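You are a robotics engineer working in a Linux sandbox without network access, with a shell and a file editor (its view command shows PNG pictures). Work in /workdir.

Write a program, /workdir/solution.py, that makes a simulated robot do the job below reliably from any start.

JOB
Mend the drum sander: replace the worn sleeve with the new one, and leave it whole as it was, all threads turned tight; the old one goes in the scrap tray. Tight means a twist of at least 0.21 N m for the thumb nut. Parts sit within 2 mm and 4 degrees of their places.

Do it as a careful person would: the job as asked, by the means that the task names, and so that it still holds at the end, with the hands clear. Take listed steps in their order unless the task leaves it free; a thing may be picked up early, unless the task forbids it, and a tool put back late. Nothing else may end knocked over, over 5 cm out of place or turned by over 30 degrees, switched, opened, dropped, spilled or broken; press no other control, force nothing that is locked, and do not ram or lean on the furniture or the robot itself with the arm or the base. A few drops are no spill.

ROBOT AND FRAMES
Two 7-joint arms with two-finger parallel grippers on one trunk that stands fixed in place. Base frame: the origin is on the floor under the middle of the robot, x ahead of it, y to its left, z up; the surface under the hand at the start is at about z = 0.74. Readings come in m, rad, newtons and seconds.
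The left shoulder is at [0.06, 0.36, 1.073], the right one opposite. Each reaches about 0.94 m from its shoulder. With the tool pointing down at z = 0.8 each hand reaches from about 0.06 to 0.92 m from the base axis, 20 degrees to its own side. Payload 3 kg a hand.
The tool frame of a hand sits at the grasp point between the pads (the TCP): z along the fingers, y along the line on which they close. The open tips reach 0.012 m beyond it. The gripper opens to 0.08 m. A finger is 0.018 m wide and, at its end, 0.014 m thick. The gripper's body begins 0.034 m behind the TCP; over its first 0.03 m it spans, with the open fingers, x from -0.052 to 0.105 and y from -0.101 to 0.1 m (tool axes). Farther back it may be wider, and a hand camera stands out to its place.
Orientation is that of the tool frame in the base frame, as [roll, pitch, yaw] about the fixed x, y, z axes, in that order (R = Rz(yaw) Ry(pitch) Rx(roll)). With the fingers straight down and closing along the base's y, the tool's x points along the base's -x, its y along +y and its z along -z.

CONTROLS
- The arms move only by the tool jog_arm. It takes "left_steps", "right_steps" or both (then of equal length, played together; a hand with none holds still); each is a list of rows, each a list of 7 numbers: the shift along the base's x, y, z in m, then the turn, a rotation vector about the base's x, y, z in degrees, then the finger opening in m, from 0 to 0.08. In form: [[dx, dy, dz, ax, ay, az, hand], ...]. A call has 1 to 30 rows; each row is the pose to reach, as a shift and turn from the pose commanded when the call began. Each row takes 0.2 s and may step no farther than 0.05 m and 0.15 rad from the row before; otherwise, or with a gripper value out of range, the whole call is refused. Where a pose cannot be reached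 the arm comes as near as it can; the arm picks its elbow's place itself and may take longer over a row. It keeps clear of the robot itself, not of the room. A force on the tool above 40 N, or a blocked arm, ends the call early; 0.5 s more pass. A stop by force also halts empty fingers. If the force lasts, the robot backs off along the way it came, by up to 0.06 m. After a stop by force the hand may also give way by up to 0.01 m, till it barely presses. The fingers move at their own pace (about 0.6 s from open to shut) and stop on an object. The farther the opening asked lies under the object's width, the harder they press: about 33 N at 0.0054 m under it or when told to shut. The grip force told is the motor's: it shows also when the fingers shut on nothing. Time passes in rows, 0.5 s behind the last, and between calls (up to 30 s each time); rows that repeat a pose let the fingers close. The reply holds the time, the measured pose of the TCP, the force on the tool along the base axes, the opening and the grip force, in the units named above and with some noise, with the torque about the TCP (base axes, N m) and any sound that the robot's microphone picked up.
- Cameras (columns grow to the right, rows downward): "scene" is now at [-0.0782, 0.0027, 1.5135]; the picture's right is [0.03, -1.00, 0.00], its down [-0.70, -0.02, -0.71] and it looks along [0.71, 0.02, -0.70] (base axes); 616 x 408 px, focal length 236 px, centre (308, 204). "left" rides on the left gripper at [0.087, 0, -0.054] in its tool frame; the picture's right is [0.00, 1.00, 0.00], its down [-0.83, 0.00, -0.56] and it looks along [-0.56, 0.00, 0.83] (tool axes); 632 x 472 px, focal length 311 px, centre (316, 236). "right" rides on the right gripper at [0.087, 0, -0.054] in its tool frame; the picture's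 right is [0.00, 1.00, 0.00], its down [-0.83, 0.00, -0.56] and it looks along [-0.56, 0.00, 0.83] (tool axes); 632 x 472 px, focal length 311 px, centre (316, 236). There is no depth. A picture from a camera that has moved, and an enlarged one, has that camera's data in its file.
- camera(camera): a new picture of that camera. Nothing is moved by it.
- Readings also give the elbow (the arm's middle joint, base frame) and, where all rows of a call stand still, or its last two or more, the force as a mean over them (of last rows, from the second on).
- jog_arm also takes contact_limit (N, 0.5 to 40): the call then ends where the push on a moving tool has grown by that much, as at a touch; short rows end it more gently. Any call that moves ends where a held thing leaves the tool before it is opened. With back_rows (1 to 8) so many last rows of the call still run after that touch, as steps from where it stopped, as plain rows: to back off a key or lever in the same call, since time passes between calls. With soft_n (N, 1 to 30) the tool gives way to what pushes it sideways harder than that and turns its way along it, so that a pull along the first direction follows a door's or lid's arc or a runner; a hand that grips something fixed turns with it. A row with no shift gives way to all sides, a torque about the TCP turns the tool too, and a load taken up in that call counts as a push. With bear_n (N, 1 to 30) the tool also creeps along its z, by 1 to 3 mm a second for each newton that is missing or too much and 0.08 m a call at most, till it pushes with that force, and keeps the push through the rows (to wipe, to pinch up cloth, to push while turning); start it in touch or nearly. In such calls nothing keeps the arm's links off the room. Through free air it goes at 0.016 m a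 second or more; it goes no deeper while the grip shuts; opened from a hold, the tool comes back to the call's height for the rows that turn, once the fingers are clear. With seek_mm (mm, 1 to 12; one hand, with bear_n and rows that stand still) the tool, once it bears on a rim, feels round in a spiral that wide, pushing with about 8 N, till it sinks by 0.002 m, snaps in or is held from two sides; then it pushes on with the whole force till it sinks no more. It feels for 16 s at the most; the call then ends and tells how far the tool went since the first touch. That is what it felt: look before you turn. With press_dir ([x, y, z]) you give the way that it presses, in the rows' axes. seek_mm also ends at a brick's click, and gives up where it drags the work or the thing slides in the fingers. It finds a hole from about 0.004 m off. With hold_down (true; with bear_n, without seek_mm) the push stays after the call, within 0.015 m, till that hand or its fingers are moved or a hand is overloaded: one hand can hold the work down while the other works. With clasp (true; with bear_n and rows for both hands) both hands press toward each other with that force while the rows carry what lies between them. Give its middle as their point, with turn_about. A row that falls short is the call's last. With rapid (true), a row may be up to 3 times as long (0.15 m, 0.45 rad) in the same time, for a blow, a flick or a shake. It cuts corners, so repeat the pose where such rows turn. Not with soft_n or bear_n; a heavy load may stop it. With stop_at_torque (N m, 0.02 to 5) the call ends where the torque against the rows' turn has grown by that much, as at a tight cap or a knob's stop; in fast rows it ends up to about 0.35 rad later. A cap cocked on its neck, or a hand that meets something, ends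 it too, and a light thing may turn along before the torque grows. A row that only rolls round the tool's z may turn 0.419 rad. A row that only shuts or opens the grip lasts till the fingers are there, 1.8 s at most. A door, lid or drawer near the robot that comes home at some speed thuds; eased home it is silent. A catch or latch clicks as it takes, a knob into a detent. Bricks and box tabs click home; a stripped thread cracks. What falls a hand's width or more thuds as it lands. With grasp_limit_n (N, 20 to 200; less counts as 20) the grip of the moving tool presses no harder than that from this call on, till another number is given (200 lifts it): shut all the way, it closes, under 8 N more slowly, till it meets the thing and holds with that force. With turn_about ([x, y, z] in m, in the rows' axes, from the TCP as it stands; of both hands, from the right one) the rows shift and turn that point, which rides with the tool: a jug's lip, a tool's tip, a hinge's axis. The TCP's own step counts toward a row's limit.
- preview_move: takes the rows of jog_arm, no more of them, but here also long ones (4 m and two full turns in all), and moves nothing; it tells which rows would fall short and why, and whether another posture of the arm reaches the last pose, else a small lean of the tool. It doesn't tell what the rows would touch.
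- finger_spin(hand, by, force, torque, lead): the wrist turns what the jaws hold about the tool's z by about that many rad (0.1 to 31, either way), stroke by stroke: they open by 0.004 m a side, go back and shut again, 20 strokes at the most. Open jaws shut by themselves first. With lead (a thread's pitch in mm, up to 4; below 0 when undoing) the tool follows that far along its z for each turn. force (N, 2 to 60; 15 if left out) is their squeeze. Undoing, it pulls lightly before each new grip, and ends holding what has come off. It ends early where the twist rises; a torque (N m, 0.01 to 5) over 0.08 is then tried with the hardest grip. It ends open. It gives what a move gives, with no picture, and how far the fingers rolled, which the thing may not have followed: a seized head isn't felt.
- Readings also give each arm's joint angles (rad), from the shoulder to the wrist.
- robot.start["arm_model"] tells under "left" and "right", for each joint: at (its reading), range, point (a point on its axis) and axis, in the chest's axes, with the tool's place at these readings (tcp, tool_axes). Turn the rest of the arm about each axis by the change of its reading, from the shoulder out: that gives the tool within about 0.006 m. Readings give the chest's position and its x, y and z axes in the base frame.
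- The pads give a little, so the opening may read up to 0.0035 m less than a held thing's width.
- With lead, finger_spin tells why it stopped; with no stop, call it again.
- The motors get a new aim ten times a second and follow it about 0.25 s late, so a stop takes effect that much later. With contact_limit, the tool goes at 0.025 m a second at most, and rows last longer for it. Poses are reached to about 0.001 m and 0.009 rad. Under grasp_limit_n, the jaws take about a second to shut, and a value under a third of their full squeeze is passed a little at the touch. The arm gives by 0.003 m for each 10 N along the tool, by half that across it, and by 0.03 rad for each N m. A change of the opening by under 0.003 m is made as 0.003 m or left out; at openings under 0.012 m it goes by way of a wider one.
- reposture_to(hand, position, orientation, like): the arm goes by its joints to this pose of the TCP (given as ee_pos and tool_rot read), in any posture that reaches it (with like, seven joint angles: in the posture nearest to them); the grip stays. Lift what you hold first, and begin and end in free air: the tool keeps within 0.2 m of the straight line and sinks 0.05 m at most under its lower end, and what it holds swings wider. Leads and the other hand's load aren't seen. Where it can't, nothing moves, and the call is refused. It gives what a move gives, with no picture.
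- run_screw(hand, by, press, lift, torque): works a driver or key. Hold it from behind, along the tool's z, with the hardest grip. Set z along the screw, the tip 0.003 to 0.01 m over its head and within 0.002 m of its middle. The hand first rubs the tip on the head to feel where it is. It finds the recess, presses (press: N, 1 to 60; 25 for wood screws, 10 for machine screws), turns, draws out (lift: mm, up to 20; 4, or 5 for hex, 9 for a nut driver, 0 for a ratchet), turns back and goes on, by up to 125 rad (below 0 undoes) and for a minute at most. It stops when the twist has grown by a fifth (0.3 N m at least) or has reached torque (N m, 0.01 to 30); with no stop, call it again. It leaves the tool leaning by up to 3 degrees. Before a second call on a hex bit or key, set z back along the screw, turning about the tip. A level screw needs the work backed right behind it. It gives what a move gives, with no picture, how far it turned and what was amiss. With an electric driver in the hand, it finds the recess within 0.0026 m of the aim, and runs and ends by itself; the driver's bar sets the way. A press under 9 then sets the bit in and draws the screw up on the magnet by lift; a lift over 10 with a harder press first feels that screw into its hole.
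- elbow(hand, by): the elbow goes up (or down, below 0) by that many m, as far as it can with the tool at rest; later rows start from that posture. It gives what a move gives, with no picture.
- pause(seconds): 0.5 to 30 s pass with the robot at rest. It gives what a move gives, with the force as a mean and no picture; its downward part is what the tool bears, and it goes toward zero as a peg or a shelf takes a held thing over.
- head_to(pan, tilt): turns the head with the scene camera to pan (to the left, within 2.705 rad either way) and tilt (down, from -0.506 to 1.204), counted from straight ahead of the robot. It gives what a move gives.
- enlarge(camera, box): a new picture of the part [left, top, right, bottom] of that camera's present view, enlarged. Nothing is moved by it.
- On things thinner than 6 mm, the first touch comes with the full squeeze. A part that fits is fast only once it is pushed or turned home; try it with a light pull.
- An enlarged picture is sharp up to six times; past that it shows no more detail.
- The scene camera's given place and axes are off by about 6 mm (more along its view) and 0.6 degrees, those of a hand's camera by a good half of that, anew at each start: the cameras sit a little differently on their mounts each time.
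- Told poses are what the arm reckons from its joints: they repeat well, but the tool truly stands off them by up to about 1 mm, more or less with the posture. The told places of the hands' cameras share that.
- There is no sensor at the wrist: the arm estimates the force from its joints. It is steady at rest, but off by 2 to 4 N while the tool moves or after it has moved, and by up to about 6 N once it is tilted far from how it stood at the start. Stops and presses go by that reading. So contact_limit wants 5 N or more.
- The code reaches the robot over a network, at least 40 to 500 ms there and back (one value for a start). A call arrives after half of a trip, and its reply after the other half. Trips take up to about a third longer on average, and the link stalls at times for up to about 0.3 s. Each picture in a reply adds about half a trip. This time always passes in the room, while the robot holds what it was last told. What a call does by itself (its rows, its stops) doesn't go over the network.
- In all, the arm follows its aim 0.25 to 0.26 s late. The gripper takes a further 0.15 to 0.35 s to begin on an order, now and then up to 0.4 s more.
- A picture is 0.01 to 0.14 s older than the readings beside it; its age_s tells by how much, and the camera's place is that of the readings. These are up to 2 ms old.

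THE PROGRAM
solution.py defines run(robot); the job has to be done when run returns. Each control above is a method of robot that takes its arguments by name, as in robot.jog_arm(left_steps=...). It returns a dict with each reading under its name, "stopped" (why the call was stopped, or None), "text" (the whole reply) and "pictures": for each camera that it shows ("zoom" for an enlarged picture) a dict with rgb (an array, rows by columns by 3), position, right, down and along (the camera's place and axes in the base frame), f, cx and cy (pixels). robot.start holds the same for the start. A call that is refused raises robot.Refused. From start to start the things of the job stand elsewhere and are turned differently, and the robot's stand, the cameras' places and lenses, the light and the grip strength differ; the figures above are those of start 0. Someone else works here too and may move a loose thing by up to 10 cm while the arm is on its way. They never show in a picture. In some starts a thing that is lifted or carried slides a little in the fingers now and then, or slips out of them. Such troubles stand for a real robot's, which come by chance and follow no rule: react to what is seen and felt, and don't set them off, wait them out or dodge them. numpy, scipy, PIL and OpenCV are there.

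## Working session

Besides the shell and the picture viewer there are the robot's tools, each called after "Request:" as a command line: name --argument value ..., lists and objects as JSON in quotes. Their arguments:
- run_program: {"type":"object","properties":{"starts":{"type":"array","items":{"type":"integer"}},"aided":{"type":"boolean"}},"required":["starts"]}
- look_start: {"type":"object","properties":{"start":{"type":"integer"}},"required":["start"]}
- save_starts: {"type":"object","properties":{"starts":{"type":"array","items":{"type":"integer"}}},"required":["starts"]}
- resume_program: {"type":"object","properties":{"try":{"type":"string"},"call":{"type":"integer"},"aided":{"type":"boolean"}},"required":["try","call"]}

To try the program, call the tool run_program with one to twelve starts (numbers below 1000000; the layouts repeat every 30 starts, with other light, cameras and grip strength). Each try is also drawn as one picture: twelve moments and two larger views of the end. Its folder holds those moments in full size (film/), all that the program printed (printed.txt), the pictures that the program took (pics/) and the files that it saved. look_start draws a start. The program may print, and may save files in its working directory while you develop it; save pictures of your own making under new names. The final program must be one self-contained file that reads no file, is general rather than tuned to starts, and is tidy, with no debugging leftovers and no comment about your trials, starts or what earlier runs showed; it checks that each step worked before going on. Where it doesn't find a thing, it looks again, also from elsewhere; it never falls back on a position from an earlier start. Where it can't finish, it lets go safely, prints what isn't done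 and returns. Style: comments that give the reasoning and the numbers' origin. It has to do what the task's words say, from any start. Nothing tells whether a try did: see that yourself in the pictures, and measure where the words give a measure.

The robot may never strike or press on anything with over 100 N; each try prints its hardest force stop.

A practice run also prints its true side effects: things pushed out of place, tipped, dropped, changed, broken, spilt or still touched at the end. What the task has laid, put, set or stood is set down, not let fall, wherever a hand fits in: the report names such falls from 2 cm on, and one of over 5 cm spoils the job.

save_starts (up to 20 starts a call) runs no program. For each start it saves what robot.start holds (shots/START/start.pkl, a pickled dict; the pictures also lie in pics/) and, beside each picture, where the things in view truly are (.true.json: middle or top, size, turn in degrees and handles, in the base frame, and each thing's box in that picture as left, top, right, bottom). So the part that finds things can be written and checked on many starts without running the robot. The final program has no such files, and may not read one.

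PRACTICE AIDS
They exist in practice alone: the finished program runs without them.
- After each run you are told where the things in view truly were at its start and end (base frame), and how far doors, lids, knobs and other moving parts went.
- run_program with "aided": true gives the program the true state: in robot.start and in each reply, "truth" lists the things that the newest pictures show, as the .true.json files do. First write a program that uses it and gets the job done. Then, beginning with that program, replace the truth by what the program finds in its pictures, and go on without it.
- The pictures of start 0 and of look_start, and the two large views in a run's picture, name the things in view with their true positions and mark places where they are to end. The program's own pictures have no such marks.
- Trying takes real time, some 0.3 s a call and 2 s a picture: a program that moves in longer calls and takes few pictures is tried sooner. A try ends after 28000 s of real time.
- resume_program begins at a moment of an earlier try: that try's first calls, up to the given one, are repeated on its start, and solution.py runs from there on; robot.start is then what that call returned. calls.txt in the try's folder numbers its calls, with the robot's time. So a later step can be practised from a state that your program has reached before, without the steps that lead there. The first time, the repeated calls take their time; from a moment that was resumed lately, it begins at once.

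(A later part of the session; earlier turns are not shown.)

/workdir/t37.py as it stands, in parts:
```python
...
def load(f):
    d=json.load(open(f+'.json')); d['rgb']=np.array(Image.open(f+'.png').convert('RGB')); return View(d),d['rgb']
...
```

```bash
cd /workdir && cmp solution.py final_058.py && cat > solution.py <<'E'
def run(robot):
    print(robot.start['text'])
    r = robot.camera(camera='left')
    print(r['text'])
    print(r.get('truth'))
E
sed -n 160,225p runs/058_start833/calls.txt | tr '\n' ';'; echo; echo; sed -n 148,205p runs/058_start831/calls.txt | tr '\n' ';'
```

```text
160 508.1 s jog_arm;161 509.7 s jog_arm;162 509.8 s enlarge;163 510.0 s enlarge;164 511.2 s jog_arm;165 514.4 s jog_arm;166 515.4 s jog_arm;167 518.7 s jog_arm;168 520.1 s jog_arm;169 522.1 s jog_arm;170 523.7 s jog_arm;171 524.9 s jog_arm;172 525.0 s enlarge;173 526.5 s jog_arm;174 529.5 s jog_arm;175 529.6 s enlarge;176 532.5 s preview_move;177 534.1 s jog_arm;178 539.0 s jog_arm;179 539.1 s enlarge;180 540.3 s jog_arm;181 541.7 s jog_arm;182 542.7 s jog_arm;183 544.7 s jog_arm;184 545.9 s jog_arm;185 546.0 s enlarge;186 552.9 s jog_arm;187 555.1 s jog_arm;188 555.2 s enlarge;189 555.6 s enlarge;190 556.8 s jog_arm;191 558.8 s jog_arm;192 563.6 s jog_arm;193 565.1 s jog_arm;194 566.7 s jog_arm;195 567.7 s jog_arm;196 567.8 s enlarge;197 569.3 s jog_arm;198 571.0 s jog_arm;199 574.0 s jog_arm;200 575.6 s jog_arm;201 575.7 s enlarge;202 580.0 s preview_move;203 581.7 s jog_arm;204 583.5 s jog_arm;205 585.1 s jog_arm;206 589.5 s jog_arm;207 589.6 s enlarge;208 590.8 s jog_arm;209 592.8 s jog_arm;210 593.9 s jog_arm;211 594.9 s jog_arm;212 595.9 s jog_arm;213 597.7 s jog_arm;214 598.9 s jog_arm;215 599.0 s enlarge;216 605.9 s jog_arm;217 608.7 s jog_arm;218 608.8 s enlarge;219 609.2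 s enlarge;220 610.4 s jog_arm;221 612.4 s jog_arm;222 613.4 s jog_arm;223 615.4 s jog_arm;224 616.8 s jog_arm;225 617.9 s jog_arm;

148 489.9 s enlarge;149 496.8 s jog_arm;150 499.4 s jog_arm;151 499.6 s enlarge;152 499.9 s enlarge;153 501.2 s jog_arm;154 504.4 s jog_arm;155 505.5 s jog_arm;156 510.5 s jog_arm;157 512.0 s jog_arm;158 513.7 s jog_arm;159 515.9 s jog_arm;160 516.1 s enlarge;161 517.6 s jog_arm;162 520.0 s jog_arm;163 520.2 s enlarge;164 523.2 s preview_move;165 525.4 s jog_arm;166 530.3 s jog_arm;167 530.5 s enlarge;168 531.7 s jog_arm;169 533.2 s jog_arm;170 534.2 s jog_arm;171 535.3 s jog_arm;172 536.9 s jog_arm;173 538.2 s jog_arm;174 538.5 s enlarge;175 545.3 s jog_arm;176 546.8 s jog_arm;177 546.9 s enlarge;178 547.4 s enlarge;179 548.6 s jog_arm;180 550.6 s jog_arm;181 551.8 s jog_arm;182 556.8 s jog_arm;183 558.4 s jog_arm;184 560.1 s jog_arm;185 561.1 s jog_arm;186 561.2 s enlarge;187 562.9 s jog_arm;188 565.3 s jog_arm;189 565.5 s enlarge;190 569.9 s preview_move;191 572.6 s jog_arm;192 577.0 s jog_arm;193 577.2 s enlarge;194 578.4 s jog_arm;195 580.5 s jog_arm;196 581.5 s jog_arm;197 582.6 s jog_arm;198 583.6 s jog_arm;199 585.4 s jog_arm;200 586.6 s jog_arm;201 586.8 s enlarge;202 593.7 s jog_arm;203 595.0 s jog_arm;204 595.1 s enlarge;205 595.6 s enlarge;
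```

Request:
resume_program --try "058_start833" --call 122 --aided true

```text
start 833: the program ran to its end; ended at 435 s after 1 calls; force stops 0; side effects: none; picture: runs/059_start833/film.png
truly, at the start (base frame, m): new sleeve middle [0.556, -0.216, 0.775], turned 176.0 degrees; clamp washer middle [0.65, -0.055, 0.868], turned -90.0 degrees; thumb nut middle [0.65, -0.055, 0.881], turned -90.0 degrees; worn sleeve middle [0.65, -0.055, 0.831], turned -90.0 degrees; scrap tray top [0.62, 0.215, 0.744], turned -90.0 degrees; sander leaflet middle [0.811, 0.328, 0.873], turned -85.0 degrees; scrap tray middle [0.62, 0.215, 0.755], turned -90.0 degrees; drum sander middle [0.677, -0.055, 0.813], turned -90.0 degrees; mailer leaflet middle [0.833, -0.445, 0.873], turned 90.0 degrees
truly, at the end (base frame, m): new sleeve middle [0.556, -0.216, 0.775], turned 176.0 degrees; clamp washer middle [0.59, -0.301, 0.742], turned -30.0 degrees; thumb nut middle [0.661, -0.33, 0.75], turned -111.0 degrees; worn sleeve middle [0.634, 0.202, 0.766], turned -94.0 degrees; scrap tray top [0.62, 0.215, 0.744], turned -90.0 degrees; scrap tray middle [0.62, 0.215, 0.755], turned -90.0 degrees; sander leaflet middle [0.811, 0.328, 0.873], turned -85.0 degrees; drum sander middle [0.677, -0.055, 0.813], turned -90.0 degrees; white mailer tuck flap middle [0.847, -0.025, 0.741], turned to -0.0 degrees (shut 90.0, open 0.0); white mailer right lid wing middle [0.926, 0.078, 0.741], turned to 0.0 degrees (shut 90.0, open 0.0); white mailer lid middle [0.928, -0.025, 0.741], turned to -0.0 degrees (shut 90.0, open 0.0)
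truly, parts that move: white mailer tuck flap turns from 90 (shut) to 0 (open) degrees: -0 at the start, -0 to -0 on the way, -0 at the end; white mailer lid turns from 90 (shut) to 0 (open) degrees: -0 at the start, -0 to -0 on the way, -0 at the end; white mailer left lid wing turns from 90 (shut) to 0 (open) degrees: 0 at the start, 0 to 0 on the way, 0 at the end; white mailer right lid wing turns from 90 (shut) to 0 (open) degrees: 0 at the start, 0 to 0 on the way, 0 at the end; white mailer back wall turns from 90 (shut) to 0 (open) degrees: -0 at the start, -0 to -0 on the way, -0 at the end; white mailer left back ear turns from 90 (shut) to 0 (open) degrees: 0 at the start, 0 to 0 on the way, 0 at the end; white mailer right back ear turns from 90 (shut) to 0 (open) degrees: 0 at the start, 0 to 0 on the way, 0 at the end; white mailer left inner wall turns from 90 (shut) to 0 (open) degrees: 0 at the start, 0 to 0 on the way, 0 at the end
_moment: [-0.06, 0.05, 0.02]
left_finger_gap: 0.036
left_grip_force: 0.1
left_joint angles: [-0.056, 0.319, 0.323, 2.286, -0.211, 0.567, -0.042]
left_elbow: [0.235, 0.3442, 1.348]
right_ee_pos: [0.45, -0.4193, 1.08]
right_tool_rot: [-3.138, 0.002, -3.138]
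right_wrist_force: [1.1, -0.3, 0.7]
right_moment: [-0.04, 0.07, 0.0]
right_finger_gap: 0.0599
right_grip_force: 0.0
right_joint angles: [-0.461, -0.501, 0.286, 2.529, 0.15, 1.098, -0.279]
right_elbow: [-0.003, -0.303, 1.3879]
left joints allow a turn about the tool's z of: [4.189, -2.269]
chest position: [-0.0001, -0.0, 1.073]
chest axes: [[1.0, 0.0, 0.0], [0.0, 1.0, 0.0], [0.0, 0.0, 1.0]]
head pan, tilt: [-0.002, 0.801]
stopped in row 10 (left hand): the held thing left the tool; the commanded pose is now the measured one
taken
[{'name': 'new sleeve', 'centre': [0.556, -0.216, 0.775], 'size': [0.044, 0.044, 0.07], 'yaw': 176.0, 'tilt': 0, 'foot_top_z': [0.74, 0.81]}, {'name': 'clamp washer', 'centre': [0.59, -0.301, 0.742], 'size': [0.046, 0.046, 0.005], 'yaw': -30.0, 'tilt': 0, 'foot_top_z': [0.74, 0.745]}, {'name': 'thumb nut', 'centre': [0.661, -0.33, 0.75], 'size': [0.032, 0.032, 0.02], 'yaw': -111.0, 'tilt': 0, 'foot_top_z': [0.74, 0.76]}, {'name': 'worn sleeve', 'centre': [0.634, 0.202, 0.766], 'size': [0.044, 0.044, 0.07], 'yaw': -94.0, 'tilt': 90, 'foot_top_z': [0.735, 0.797]}, {'name': 'scrap tray', 'top': [0.62, 0.215, 0.744], 'size': [0.118, 0.098], 'yaw': -90.0}, {'name': 'scrap tray', 'centre': [0.62, 0.215, 0.755], 'size': [0.13, 0.11, 0.03], 'yaw': -90.0, 'tilt': 0, 'foot_top_z': [0.74, 0.77]}, {'name': 'sander leaflet', 'centre': [0.811, 0.328, 0.873], 'size': [0.42, 0.193, 0.265], 'yaw': -85.0, 'tilt': 0, 'foot_top_z': [0.74, 1.005]}, {'name': 'drum sander', 'centre': [0.677, -0.055, 0.813], 'size': [0.19, 0.214, 0.147], 'yaw': -90.0, 'tilt': 0, 'foot_top_z': [0.74, 0.887]}, {'name': 'white mailer tuck flap', 'centre': [0.847, -0.025, 0.741], 'handles': [[0.831, -0.025, 0.741]], 'moves': 'turns', 'axis': [0.0, 1.0, 0.0], 'pivot': [0.871, -0.025, 0.741],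 'now': -0.0, 'shut_open': [90.0, 0.0]}, {'name': 'white mailer right lid wing', 'centre': [0.926, 0.078, 0.741], 'handles': [[0.913, 0.096, 0.741]], 'moves': 'turns', 'axis': [1.0, 0.0, 0.0], 'pivot': [0.929, 0.058, 0.741], 'now': 0.0, 'shut_open': [90.0, 0.0]}, {'name': 'white mailer lid', 'centre': [0.928, -0.025, 0.741], 'moves': 'turns', 'axis': [0.0, 1.0, 0.0], 'pivot': [0.986, -0.025, 0.741], 'now': -0.0, 'shut_open': [90.0, 0.0]}]
```

```bash
cd /workdir && cp solution.py probe_moment.py && head -12 runs/059_start833/printed.txt; sed -n 220,240p runs/058_start833/calls.txt | tr '\n' ';'; echo; grep -n "def lower" -A26 final_058.py; grep -n "def release" -A14 final_058.py
```

```text
clock: 434.6
left_ee_pos: [0.5699, 0.2147, 0.8584]
left_tool_rot: [3.129, -0.009, 2.668]
left_wrist_force: [0.4, -0.3, 0.2]
left_moment: [-0.06, 0.05, 0.02]
left_finger_gap: 0.036
left_grip_force: 0.1
left_joint angles: [-0.056, 0.319, 0.323, 2.286, -0.211, 0.567, -0.042]
left_elbow: [0.235, 0.3442, 1.348]
right_ee_pos: [0.45, -0.4193, 1.08]
right_tool_rot: [-3.138, 0.002, -3.138]
right_wrist_force: [1.1, -0.3, 0.7]
220 610.4 s jog_arm;221 612.4 s jog_arm;222 613.4 s jog_arm;223 615.4 s jog_arm;224 616.8 s jog_arm;225 617.9 s jog_arm;226 619.3 s jog_arm;227 619.4 s enlarge;228 619.8 s enlarge;229 620.9 s jog_arm;230 622.9 s jog_arm;231 624.0 s jog_arm;232 627.0 s jog_arm;233 628.6 s jog_arm;234 630.2 s jog_arm;235 631.2 s jog_arm;236 631.4 s enlarge;237 632.9 s jog_arm;238 634.0 s jog_arm;239 702.8 s finger_spin;240 708.4 s jog_arm;
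648:    def lower(self, z, limit, step=0.002):
649-        """Goes down till the hand bears on something expected at height z; returns how far above z that was.
650-
651-        The force reading drifts by up to 4 N in motion, so an early stop counts only when a second push
652-        gets no farther. It aims 4 mm lower, as the arm gives 3 mm for each 10 N.
653-        """
654-        last = np.inf
655-        while self.feel(z - 0.004, limit, step) and z + 0.002 < self.pose.p[2] < last - 0.001:
656-            last = self.pose.p[2]
657-        return self.pose.p[2] - z
658-
659-    def touch(self, depth):
660-        """The height at which the fingertips meet something, felt twice alike."""
661-        lowest, last = self.aim.p[2] - depth, np.inf
662-        for _ in range(6):
663-            if not self.feel(lowest, 6, 0.001):
664-                break
665-            if abs(self.pose.p[2] - last) < 0.0008:
666-                return self.pose.p[2] - TIP
667-            last = self.pose.p[2]
668-            self.move(self.aim.shifted(0.002 * UP))
669-        raise Trouble('nothing was felt under the hand')
670-
671-    def settle(self, goal):
672-        """Takes up the millimetre by which the arm may stop short of a pose."""
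673-        for _ in range(3):
674-            miss = goal.p - self.pose.p
689:    def release(self):
690-        self.opening, self.part = min(max(self.part.width, self.gap) + SPARE, WIDEST), None
691-        self.jog([self.aim] * 3)
692-
693-    def spin(self, **how):
694-        """Turns the nut; tells whether the torque was reached. The jaws end open, unless the nut has come off."""
695-        why = self.note(self.robot.finger_spin(hand=self.side, **how))
696-        self.aim = self.pose
697-        self.opening = 0.0 if self.readings[self.side + '_grip_force'] > 5 else float(np.clip(self.gap, 0, WIDEST))
698-        return 'torque asked' in (why or '')
699-
700-    def look(self, around=None, past_load=True):
701-        """A picture, enlarged to the points around if they are given."""
702-        screens = [(finger_screens(self.gap), self.pose)]
703-        if self.part and past_load:
```

Request:
resume_program --try "058_start833" --call 167 --aided true

```text
start 833: the program ran to its end; ended at 521 s after 1 calls; force stops 0; side effects: drum sleeve is still touched; picture: runs/060_start833/film.png
truly, at the start (base frame, m): new sleeve middle [0.556, -0.216, 0.775], turned 176.0 degrees; clamp washer middle [0.65, -0.055, 0.868], turned -90.0 degrees; thumb nut middle [0.65, -0.055, 0.881], turned -90.0 degrees; worn sleeve middle [0.65, -0.055, 0.831], turned -90.0 degrees; scrap tray top [0.62, 0.215, 0.744], turned -90.0 degrees; sander leaflet middle [0.811, 0.328, 0.873], turned -85.0 degrees; scrap tray middle [0.62, 0.215, 0.755], turned -90.0 degrees; drum sander middle [0.677, -0.055, 0.813], turned -90.0 degrees; mailer leaflet middle [0.833, -0.445, 0.873], turned 90.0 degrees
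truly, at the end (base frame, m): new sleeve middle [0.65, -0.055, 0.838], turned 173.0 degrees; clamp washer middle [0.59, -0.301, 0.742], turned -30.0 degrees; thumb nut middle [0.661, -0.33, 0.75], turned -111.0 degrees; worn sleeve middle [0.605, 0.096, 0.775], turned -93.0 degrees; scrap tray top [0.62, 0.215, 0.744], turned -90.0 degrees; drum sander middle [0.677, -0.055, 0.813], turned -90.0 degrees; white mailer tuck flap middle [0.847, -0.025, 0.741], turned to -0.0 degrees (shut 90.0, open 0.0); scrap tray middle [0.62, 0.215, 0.755], turned -90.0 degrees; white mailer lid middle [0.928, -0.025, 0.741], turned to -0.0 degrees (shut 90.0, open 0.0); white mailer left lid wing middle [0.926, -0.127, 0.741], turned to 0.0 degrees (shut 90.0, open 0.0); white mailer right lid wing middle [0.926, 0.078, 0.741], turned to 0.0 degrees (shut 90.0, open 0.0); white mailer back wall middle [1.012, -0.025, 0.741], turned to -0.0 degrees (shut 90.0, open 0.0); white mailer left back ear middle [1.014, -0.139, 0.741], turned to 0.0 degrees (shut 90.0, open 0.0); white mailer right back ear middle [1.014, 0.09, 0.741], turned to 0.0 degrees (shut 90.0, open 0.0); sander leaflet middle [0.811, 0.328, 0.873], turned -85.0 degrees; mailer leaflet middle [0.833, -0.445, 0.873], turned 90.0 degrees
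truly, parts that move: white mailer tuck flap turns from 90 (shut) to 0 (open) degrees: -0 at the start, -0 to -0 on the way, -0 at the end; white mailer right lid wing turns from 90 (shut) to 0 (open) degrees: 0 at the start, 0 to 0 on the way, 0 at the end; white mailer lid turns from 90 (shut) to 0 (open) degrees: -0 at the start, -0 to -0 on the way, -0 at the end; white mailer left lid wing turns from 90 (shut) to 0 (open) degrees: 0 at the start, 0 to 0 on the way, 0 at the end; white mailer right back ear turns from 90 (shut) to 0 (open) degrees: 0 at the start, 0 to 0 on the way, 0 at the end; white mailer back wall turns from 90 (shut) to 0 (open) degrees: -0 at the start, -0 to -0 on the way, -0 at the end; white mailer left back ear turns from 90 (shut) to 0 (open) degrees: 0 at the start, 0 to 0 on the way, 0 at the end
 [0.046, 0.046, 0.005], 'yaw': -30.0, 'tilt': 0, 'foot_top_z': [0.74, 0.745]}, {'name': 'thumb nut', 'centre': [0.661, -0.33, 0.75], 'size': [0.032, 0.032, 0.02], 'yaw': -111.0, 'tilt': 0, 'foot_top_z': [0.74, 0.76]}, {'name': 'worn sleeve', 'centre': [0.605, 0.096, 0.775], 'size': [0.044, 0.044, 0.07], 'yaw': -93.0, 'tilt': 0, 'foot_top_z': [0.74, 0.81]}, {'name': 'scrap tray', 'top': [0.62, 0.215, 0.744], 'size': [0.118, 0.098], 'yaw': -90.0}, {'name': 'drum sander', 'centre': [0.677, -0.055, 0.813], 'size': [0.19, 0.214, 0.147], 'yaw': -90.0, 'tilt': 0, 'foot_top_z': [0.74, 0.887]}, {'name': 'white mailer tuck flap', 'centre': [0.847, -0.025, 0.741], 'handles': [[0.831, -0.025, 0.741]], 'moves': 'turns', 'axis': [0.0, 1.0, 0.0], 'pivot': [0.871, -0.025, 0.741], 'now': -0.0, 'shut_open': [90.0, 0.0]}, {'name': 'scrap tray', 'centre': [0.62, 0.215, 0.755], 'size': [0.13, 0.11, 0.03], 'yaw': -90.0, 'tilt': 0, 'foot_top_z': [0.74, 0.77]}, {'name':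 'white mailer lid', 'centre': [0.928, -0.025, 0.741], 'moves': 'turns', 'axis': [0.0, 1.0, 0.0], 'pivot': [0.986, -0.025, 0.741], 'now': -0.0, 'shut_open': [90.0, 0.0]}, {'name': 'white mailer left lid wing', 'centre': [0.926, -0.127, 0.741], 'handles': [[0.913, -0.145, 0.741]], 'moves': 'turns', 'axis': [-1.0, 0.0, 0.0], 'pivot': [0.929, -0.107, 0.741], 'now': 0.0, 'shut_open': [90.0, 0.0]}, {'name': 'white mailer right lid wing', 'centre': [0.926, 0.078, 0.741], 'handles': [[0.913, 0.096, 0.741]], 'moves': 'turns', 'axis': [1.0, 0.0, 0.0], 'pivot': [0.929, 0.058, 0.741], 'now': 0.0, 'shut_open': [90.0, 0.0]}, {'name': 'white mailer back wall', 'centre': [1.012, -0.025, 0.741], 'moves': 'turns', 'axis': [0.0, 1.0, 0.0], 'pivot': [1.04, -0.025, 0.741], 'now': -0.0, 'shut_open': [90.0, 0.0]}, {'name': 'white mailer left back ear', 'centre': [1.014, -0.139, 0.741], 'handles': [[1.018, -0.16, 0.741]], 'moves': 'turns', 'axis': [-1.0, 0.0, 0.0], 'pivot': [1.012, -0.113, 0.741], 'now': 0.0, 'shut_open': [90.0, 0.0]}, {'name': 'white mailer right back ear', 'centre': [1.014, 0.09, 0.741], 'handles': [[1.018, 0.11, 0.741]], 'moves': 'turns', 'axis': [1.0, 0.0, 0.0], 'pivot': [1.012, 0.064, 0.741], 'now': 0.0, 'shut_open': [90.0, 0.0]}, {'name': 'sander leaflet', 'centre': [0.811, 0.328, 0.873], 'size': [0.42, 0.193, 0.265], 'yaw': -85.0, 'tilt': 0, 'foot_top_z': [0.74, 1.005]}, {'name': 'mailer leaflet', 'centre': [0.833, -0.445, 0.873], 'size': [0.42, 0.193, 0.265], 'yaw': 90.0, 'tilt': 0, 'foot_top_z': [0.74, 1.005]}]
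```

```bash
cd /workdir && cp final_058.py solution.py && cmp solution.py final_058.py && echo restored; ls runs/060_start833 runs/060_start833/film runs/060_start833/pics; head -26 runs/060_start833/printed.txt | cut -c1-200; wc -l runs/060_start833/calls.txt; paste <(sed -n 118,130p runs/058_start833/calls.txt) <(sed -n 118,130p runs/060_start833/calls.txt); paste <(sed -n 163,168p runs/058_start833/calls.txt) <(sed -n 163,168p runs/060_start833/calls.txt); python - <<'E'
import json,numpy as np
d=json.load(open('/workdir/runs/058_start833/pics/164_zoom.json'))
from PIL import Image
w,h=Image.open('/workdir/runs/058_start833/pics/164_zoom.png').size
p=np.array(d['position']); r=np.array(d['along'])+np.array(d['right'])*(w/2-d['cx'])/d['f']+np.array(d['down'])*(h/2-d['cy'])/d['f']
print('original try looked for the sleeve at', p+r*(0.775-p[2])/r[2])
E
```

```text
restored
runs/060_start833:
calls.txt
film
film.png
pics
printed.txt
solution.py

runs/060_start833/film:
00_432s.png
01_432s.png
02_456s.png
03_456s.png
04_456s.png
05_481s.png
06_481s.png
07_508s.png
08_508s.png
09_508s.png
10_521s.png
11_521s.png

runs/060_start833/pics:
198_left.json
198_left.png
clock: 520.6
left_ee_pos: [0.4498, 0.4197, 1.0807]
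left_tool_rot: [-3.136, 0.0, 3.087]
left_wrist_force: [1.0, -0.8, -0.1]
left_moment: [0.11, 0.12, 0.12]
left_finger_gap: 0.0583
left_grip_force: 0.1
left_joint angles: [-0.332, -0.483, 0.164, 2.525, 0.091, 1.098, -0.283]
left_elbow: [-0.006, 0.3232, 1.391]
right_ee_pos: [0.65, -0.0545, 0.8575]
right_tool_rot: [-3.14, 0.004, -2.353]
right_wrist_force: [0.4, -0.2, -0.3]
right_moment: [0.03, -0.01, 0.09]
right_finger_gap: 0.0437
right_grip_force: 22.9
right_joint angles: [0.091, 0.668, 0.435, 1.749, -0.374, 0.803, -0.084]
right_elbow: [0.311, -0.302, 1.2739]
right joints allow a turn about the tool's z of: [2.793, -3.84]
chest position: [-0.0001, -0.0, 1.073]
chest axes: [[1.0, 0.0, 0.0], [0.0, 1.0, 0.0], [0.0, 0.0, 1.0]]
head pan, tilt: [-0.002, 0.801]
taken
[{'name': 'new sleeve', 'centre': [0.65, -0.055, 0.838], 'size': [0.044, 0.044, 0.07], 'yaw': 173.0, 'tilt': 0, 'foot_top_z': [0.803, 0.874]}, {'name': 'clamp washer', 'centre': [0.59, -0.301, 0.742],
168 runs/060_start833/calls.txt
118 427.2 s jog_arm	118 427.2 s jog_arm
119 427.3 s camera	119 427.3 s camera
120 428.9 s preview_move	120 428.9 s preview_move
121 432.1 s jog_arm	121 432.1 s jog_arm
122 434.6 s jog_arm	122 435.2 s jog_arm
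123 436.0 s jog_arm	123 436.6 s jog_arm
124 436.2 s preview_move	124 436.7 s preview_move
125 439.8 s jog_arm	125 440.4 s jog_arm
126 440.8 s jog_arm	126 441.4 s jog_arm
127 442.6 s jog_arm	127 443.0 s jog_arm
128 444.6 s jog_arm	128 445.0 s jog_arm
129 444.8 s enlarge	129 445.1 s enlarge
130 447.2 s jog_arm	130 447.6 s jog_arm
163 510.0 s enlarge	163 510.2 s enlarge
164 511.2 s jog_arm	164 511.4 s jog_arm
165 514.4 s jog_arm	165 514.6 s jog_arm
166 515.4 s jog_arm	166 515.6 s jog_arm
167 518.7 s jog_arm	167 520.6 s jog_arm
168 520.1 s jog_arm	168 520.7 s camera
original try looked for the sleeve at [0.60173177 0.10338158 0.775     ]
```

View /workdir/runs/060_start833/film.png

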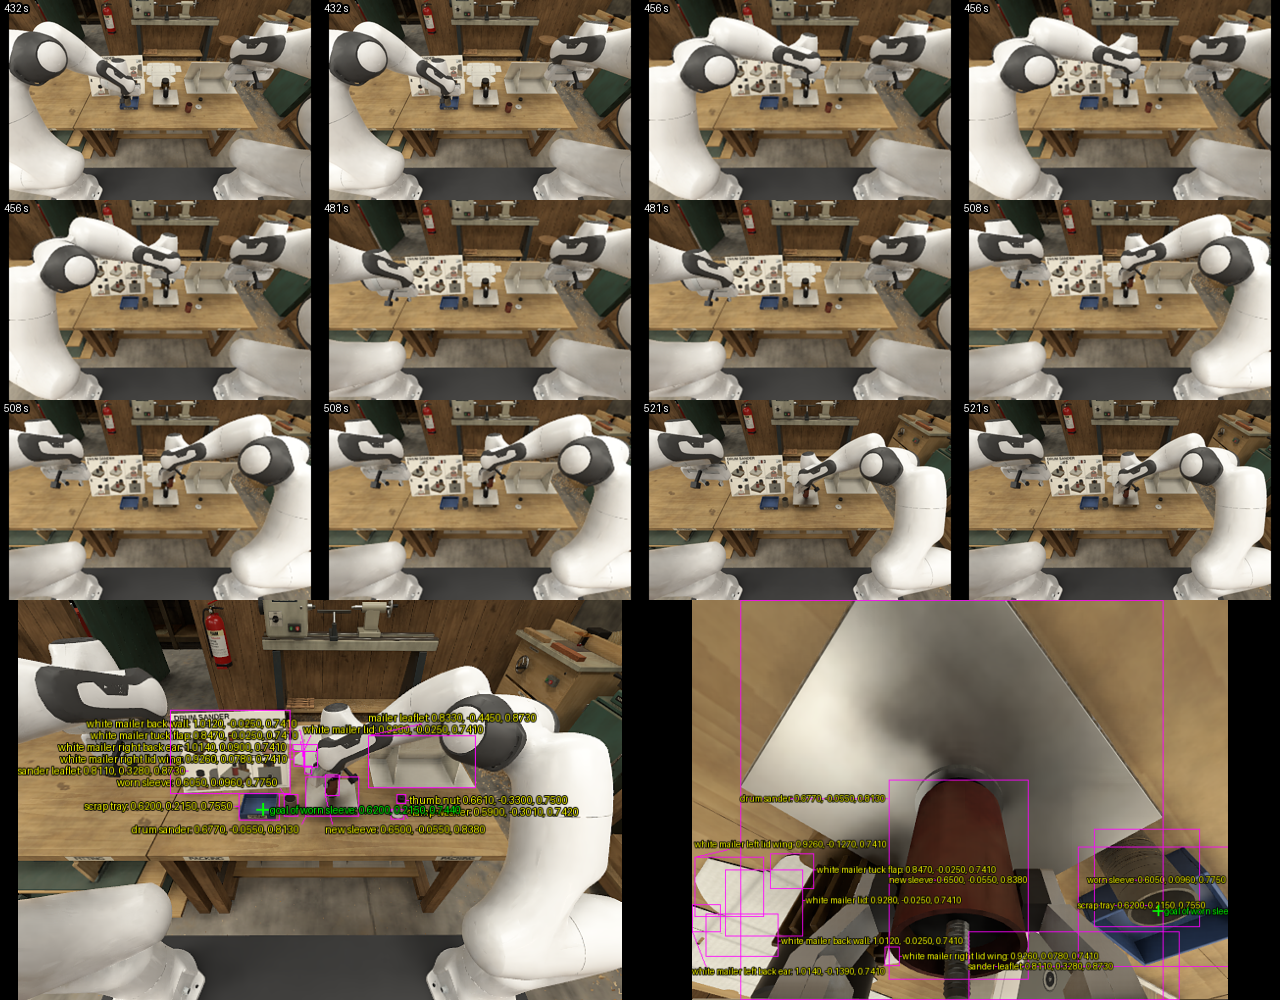

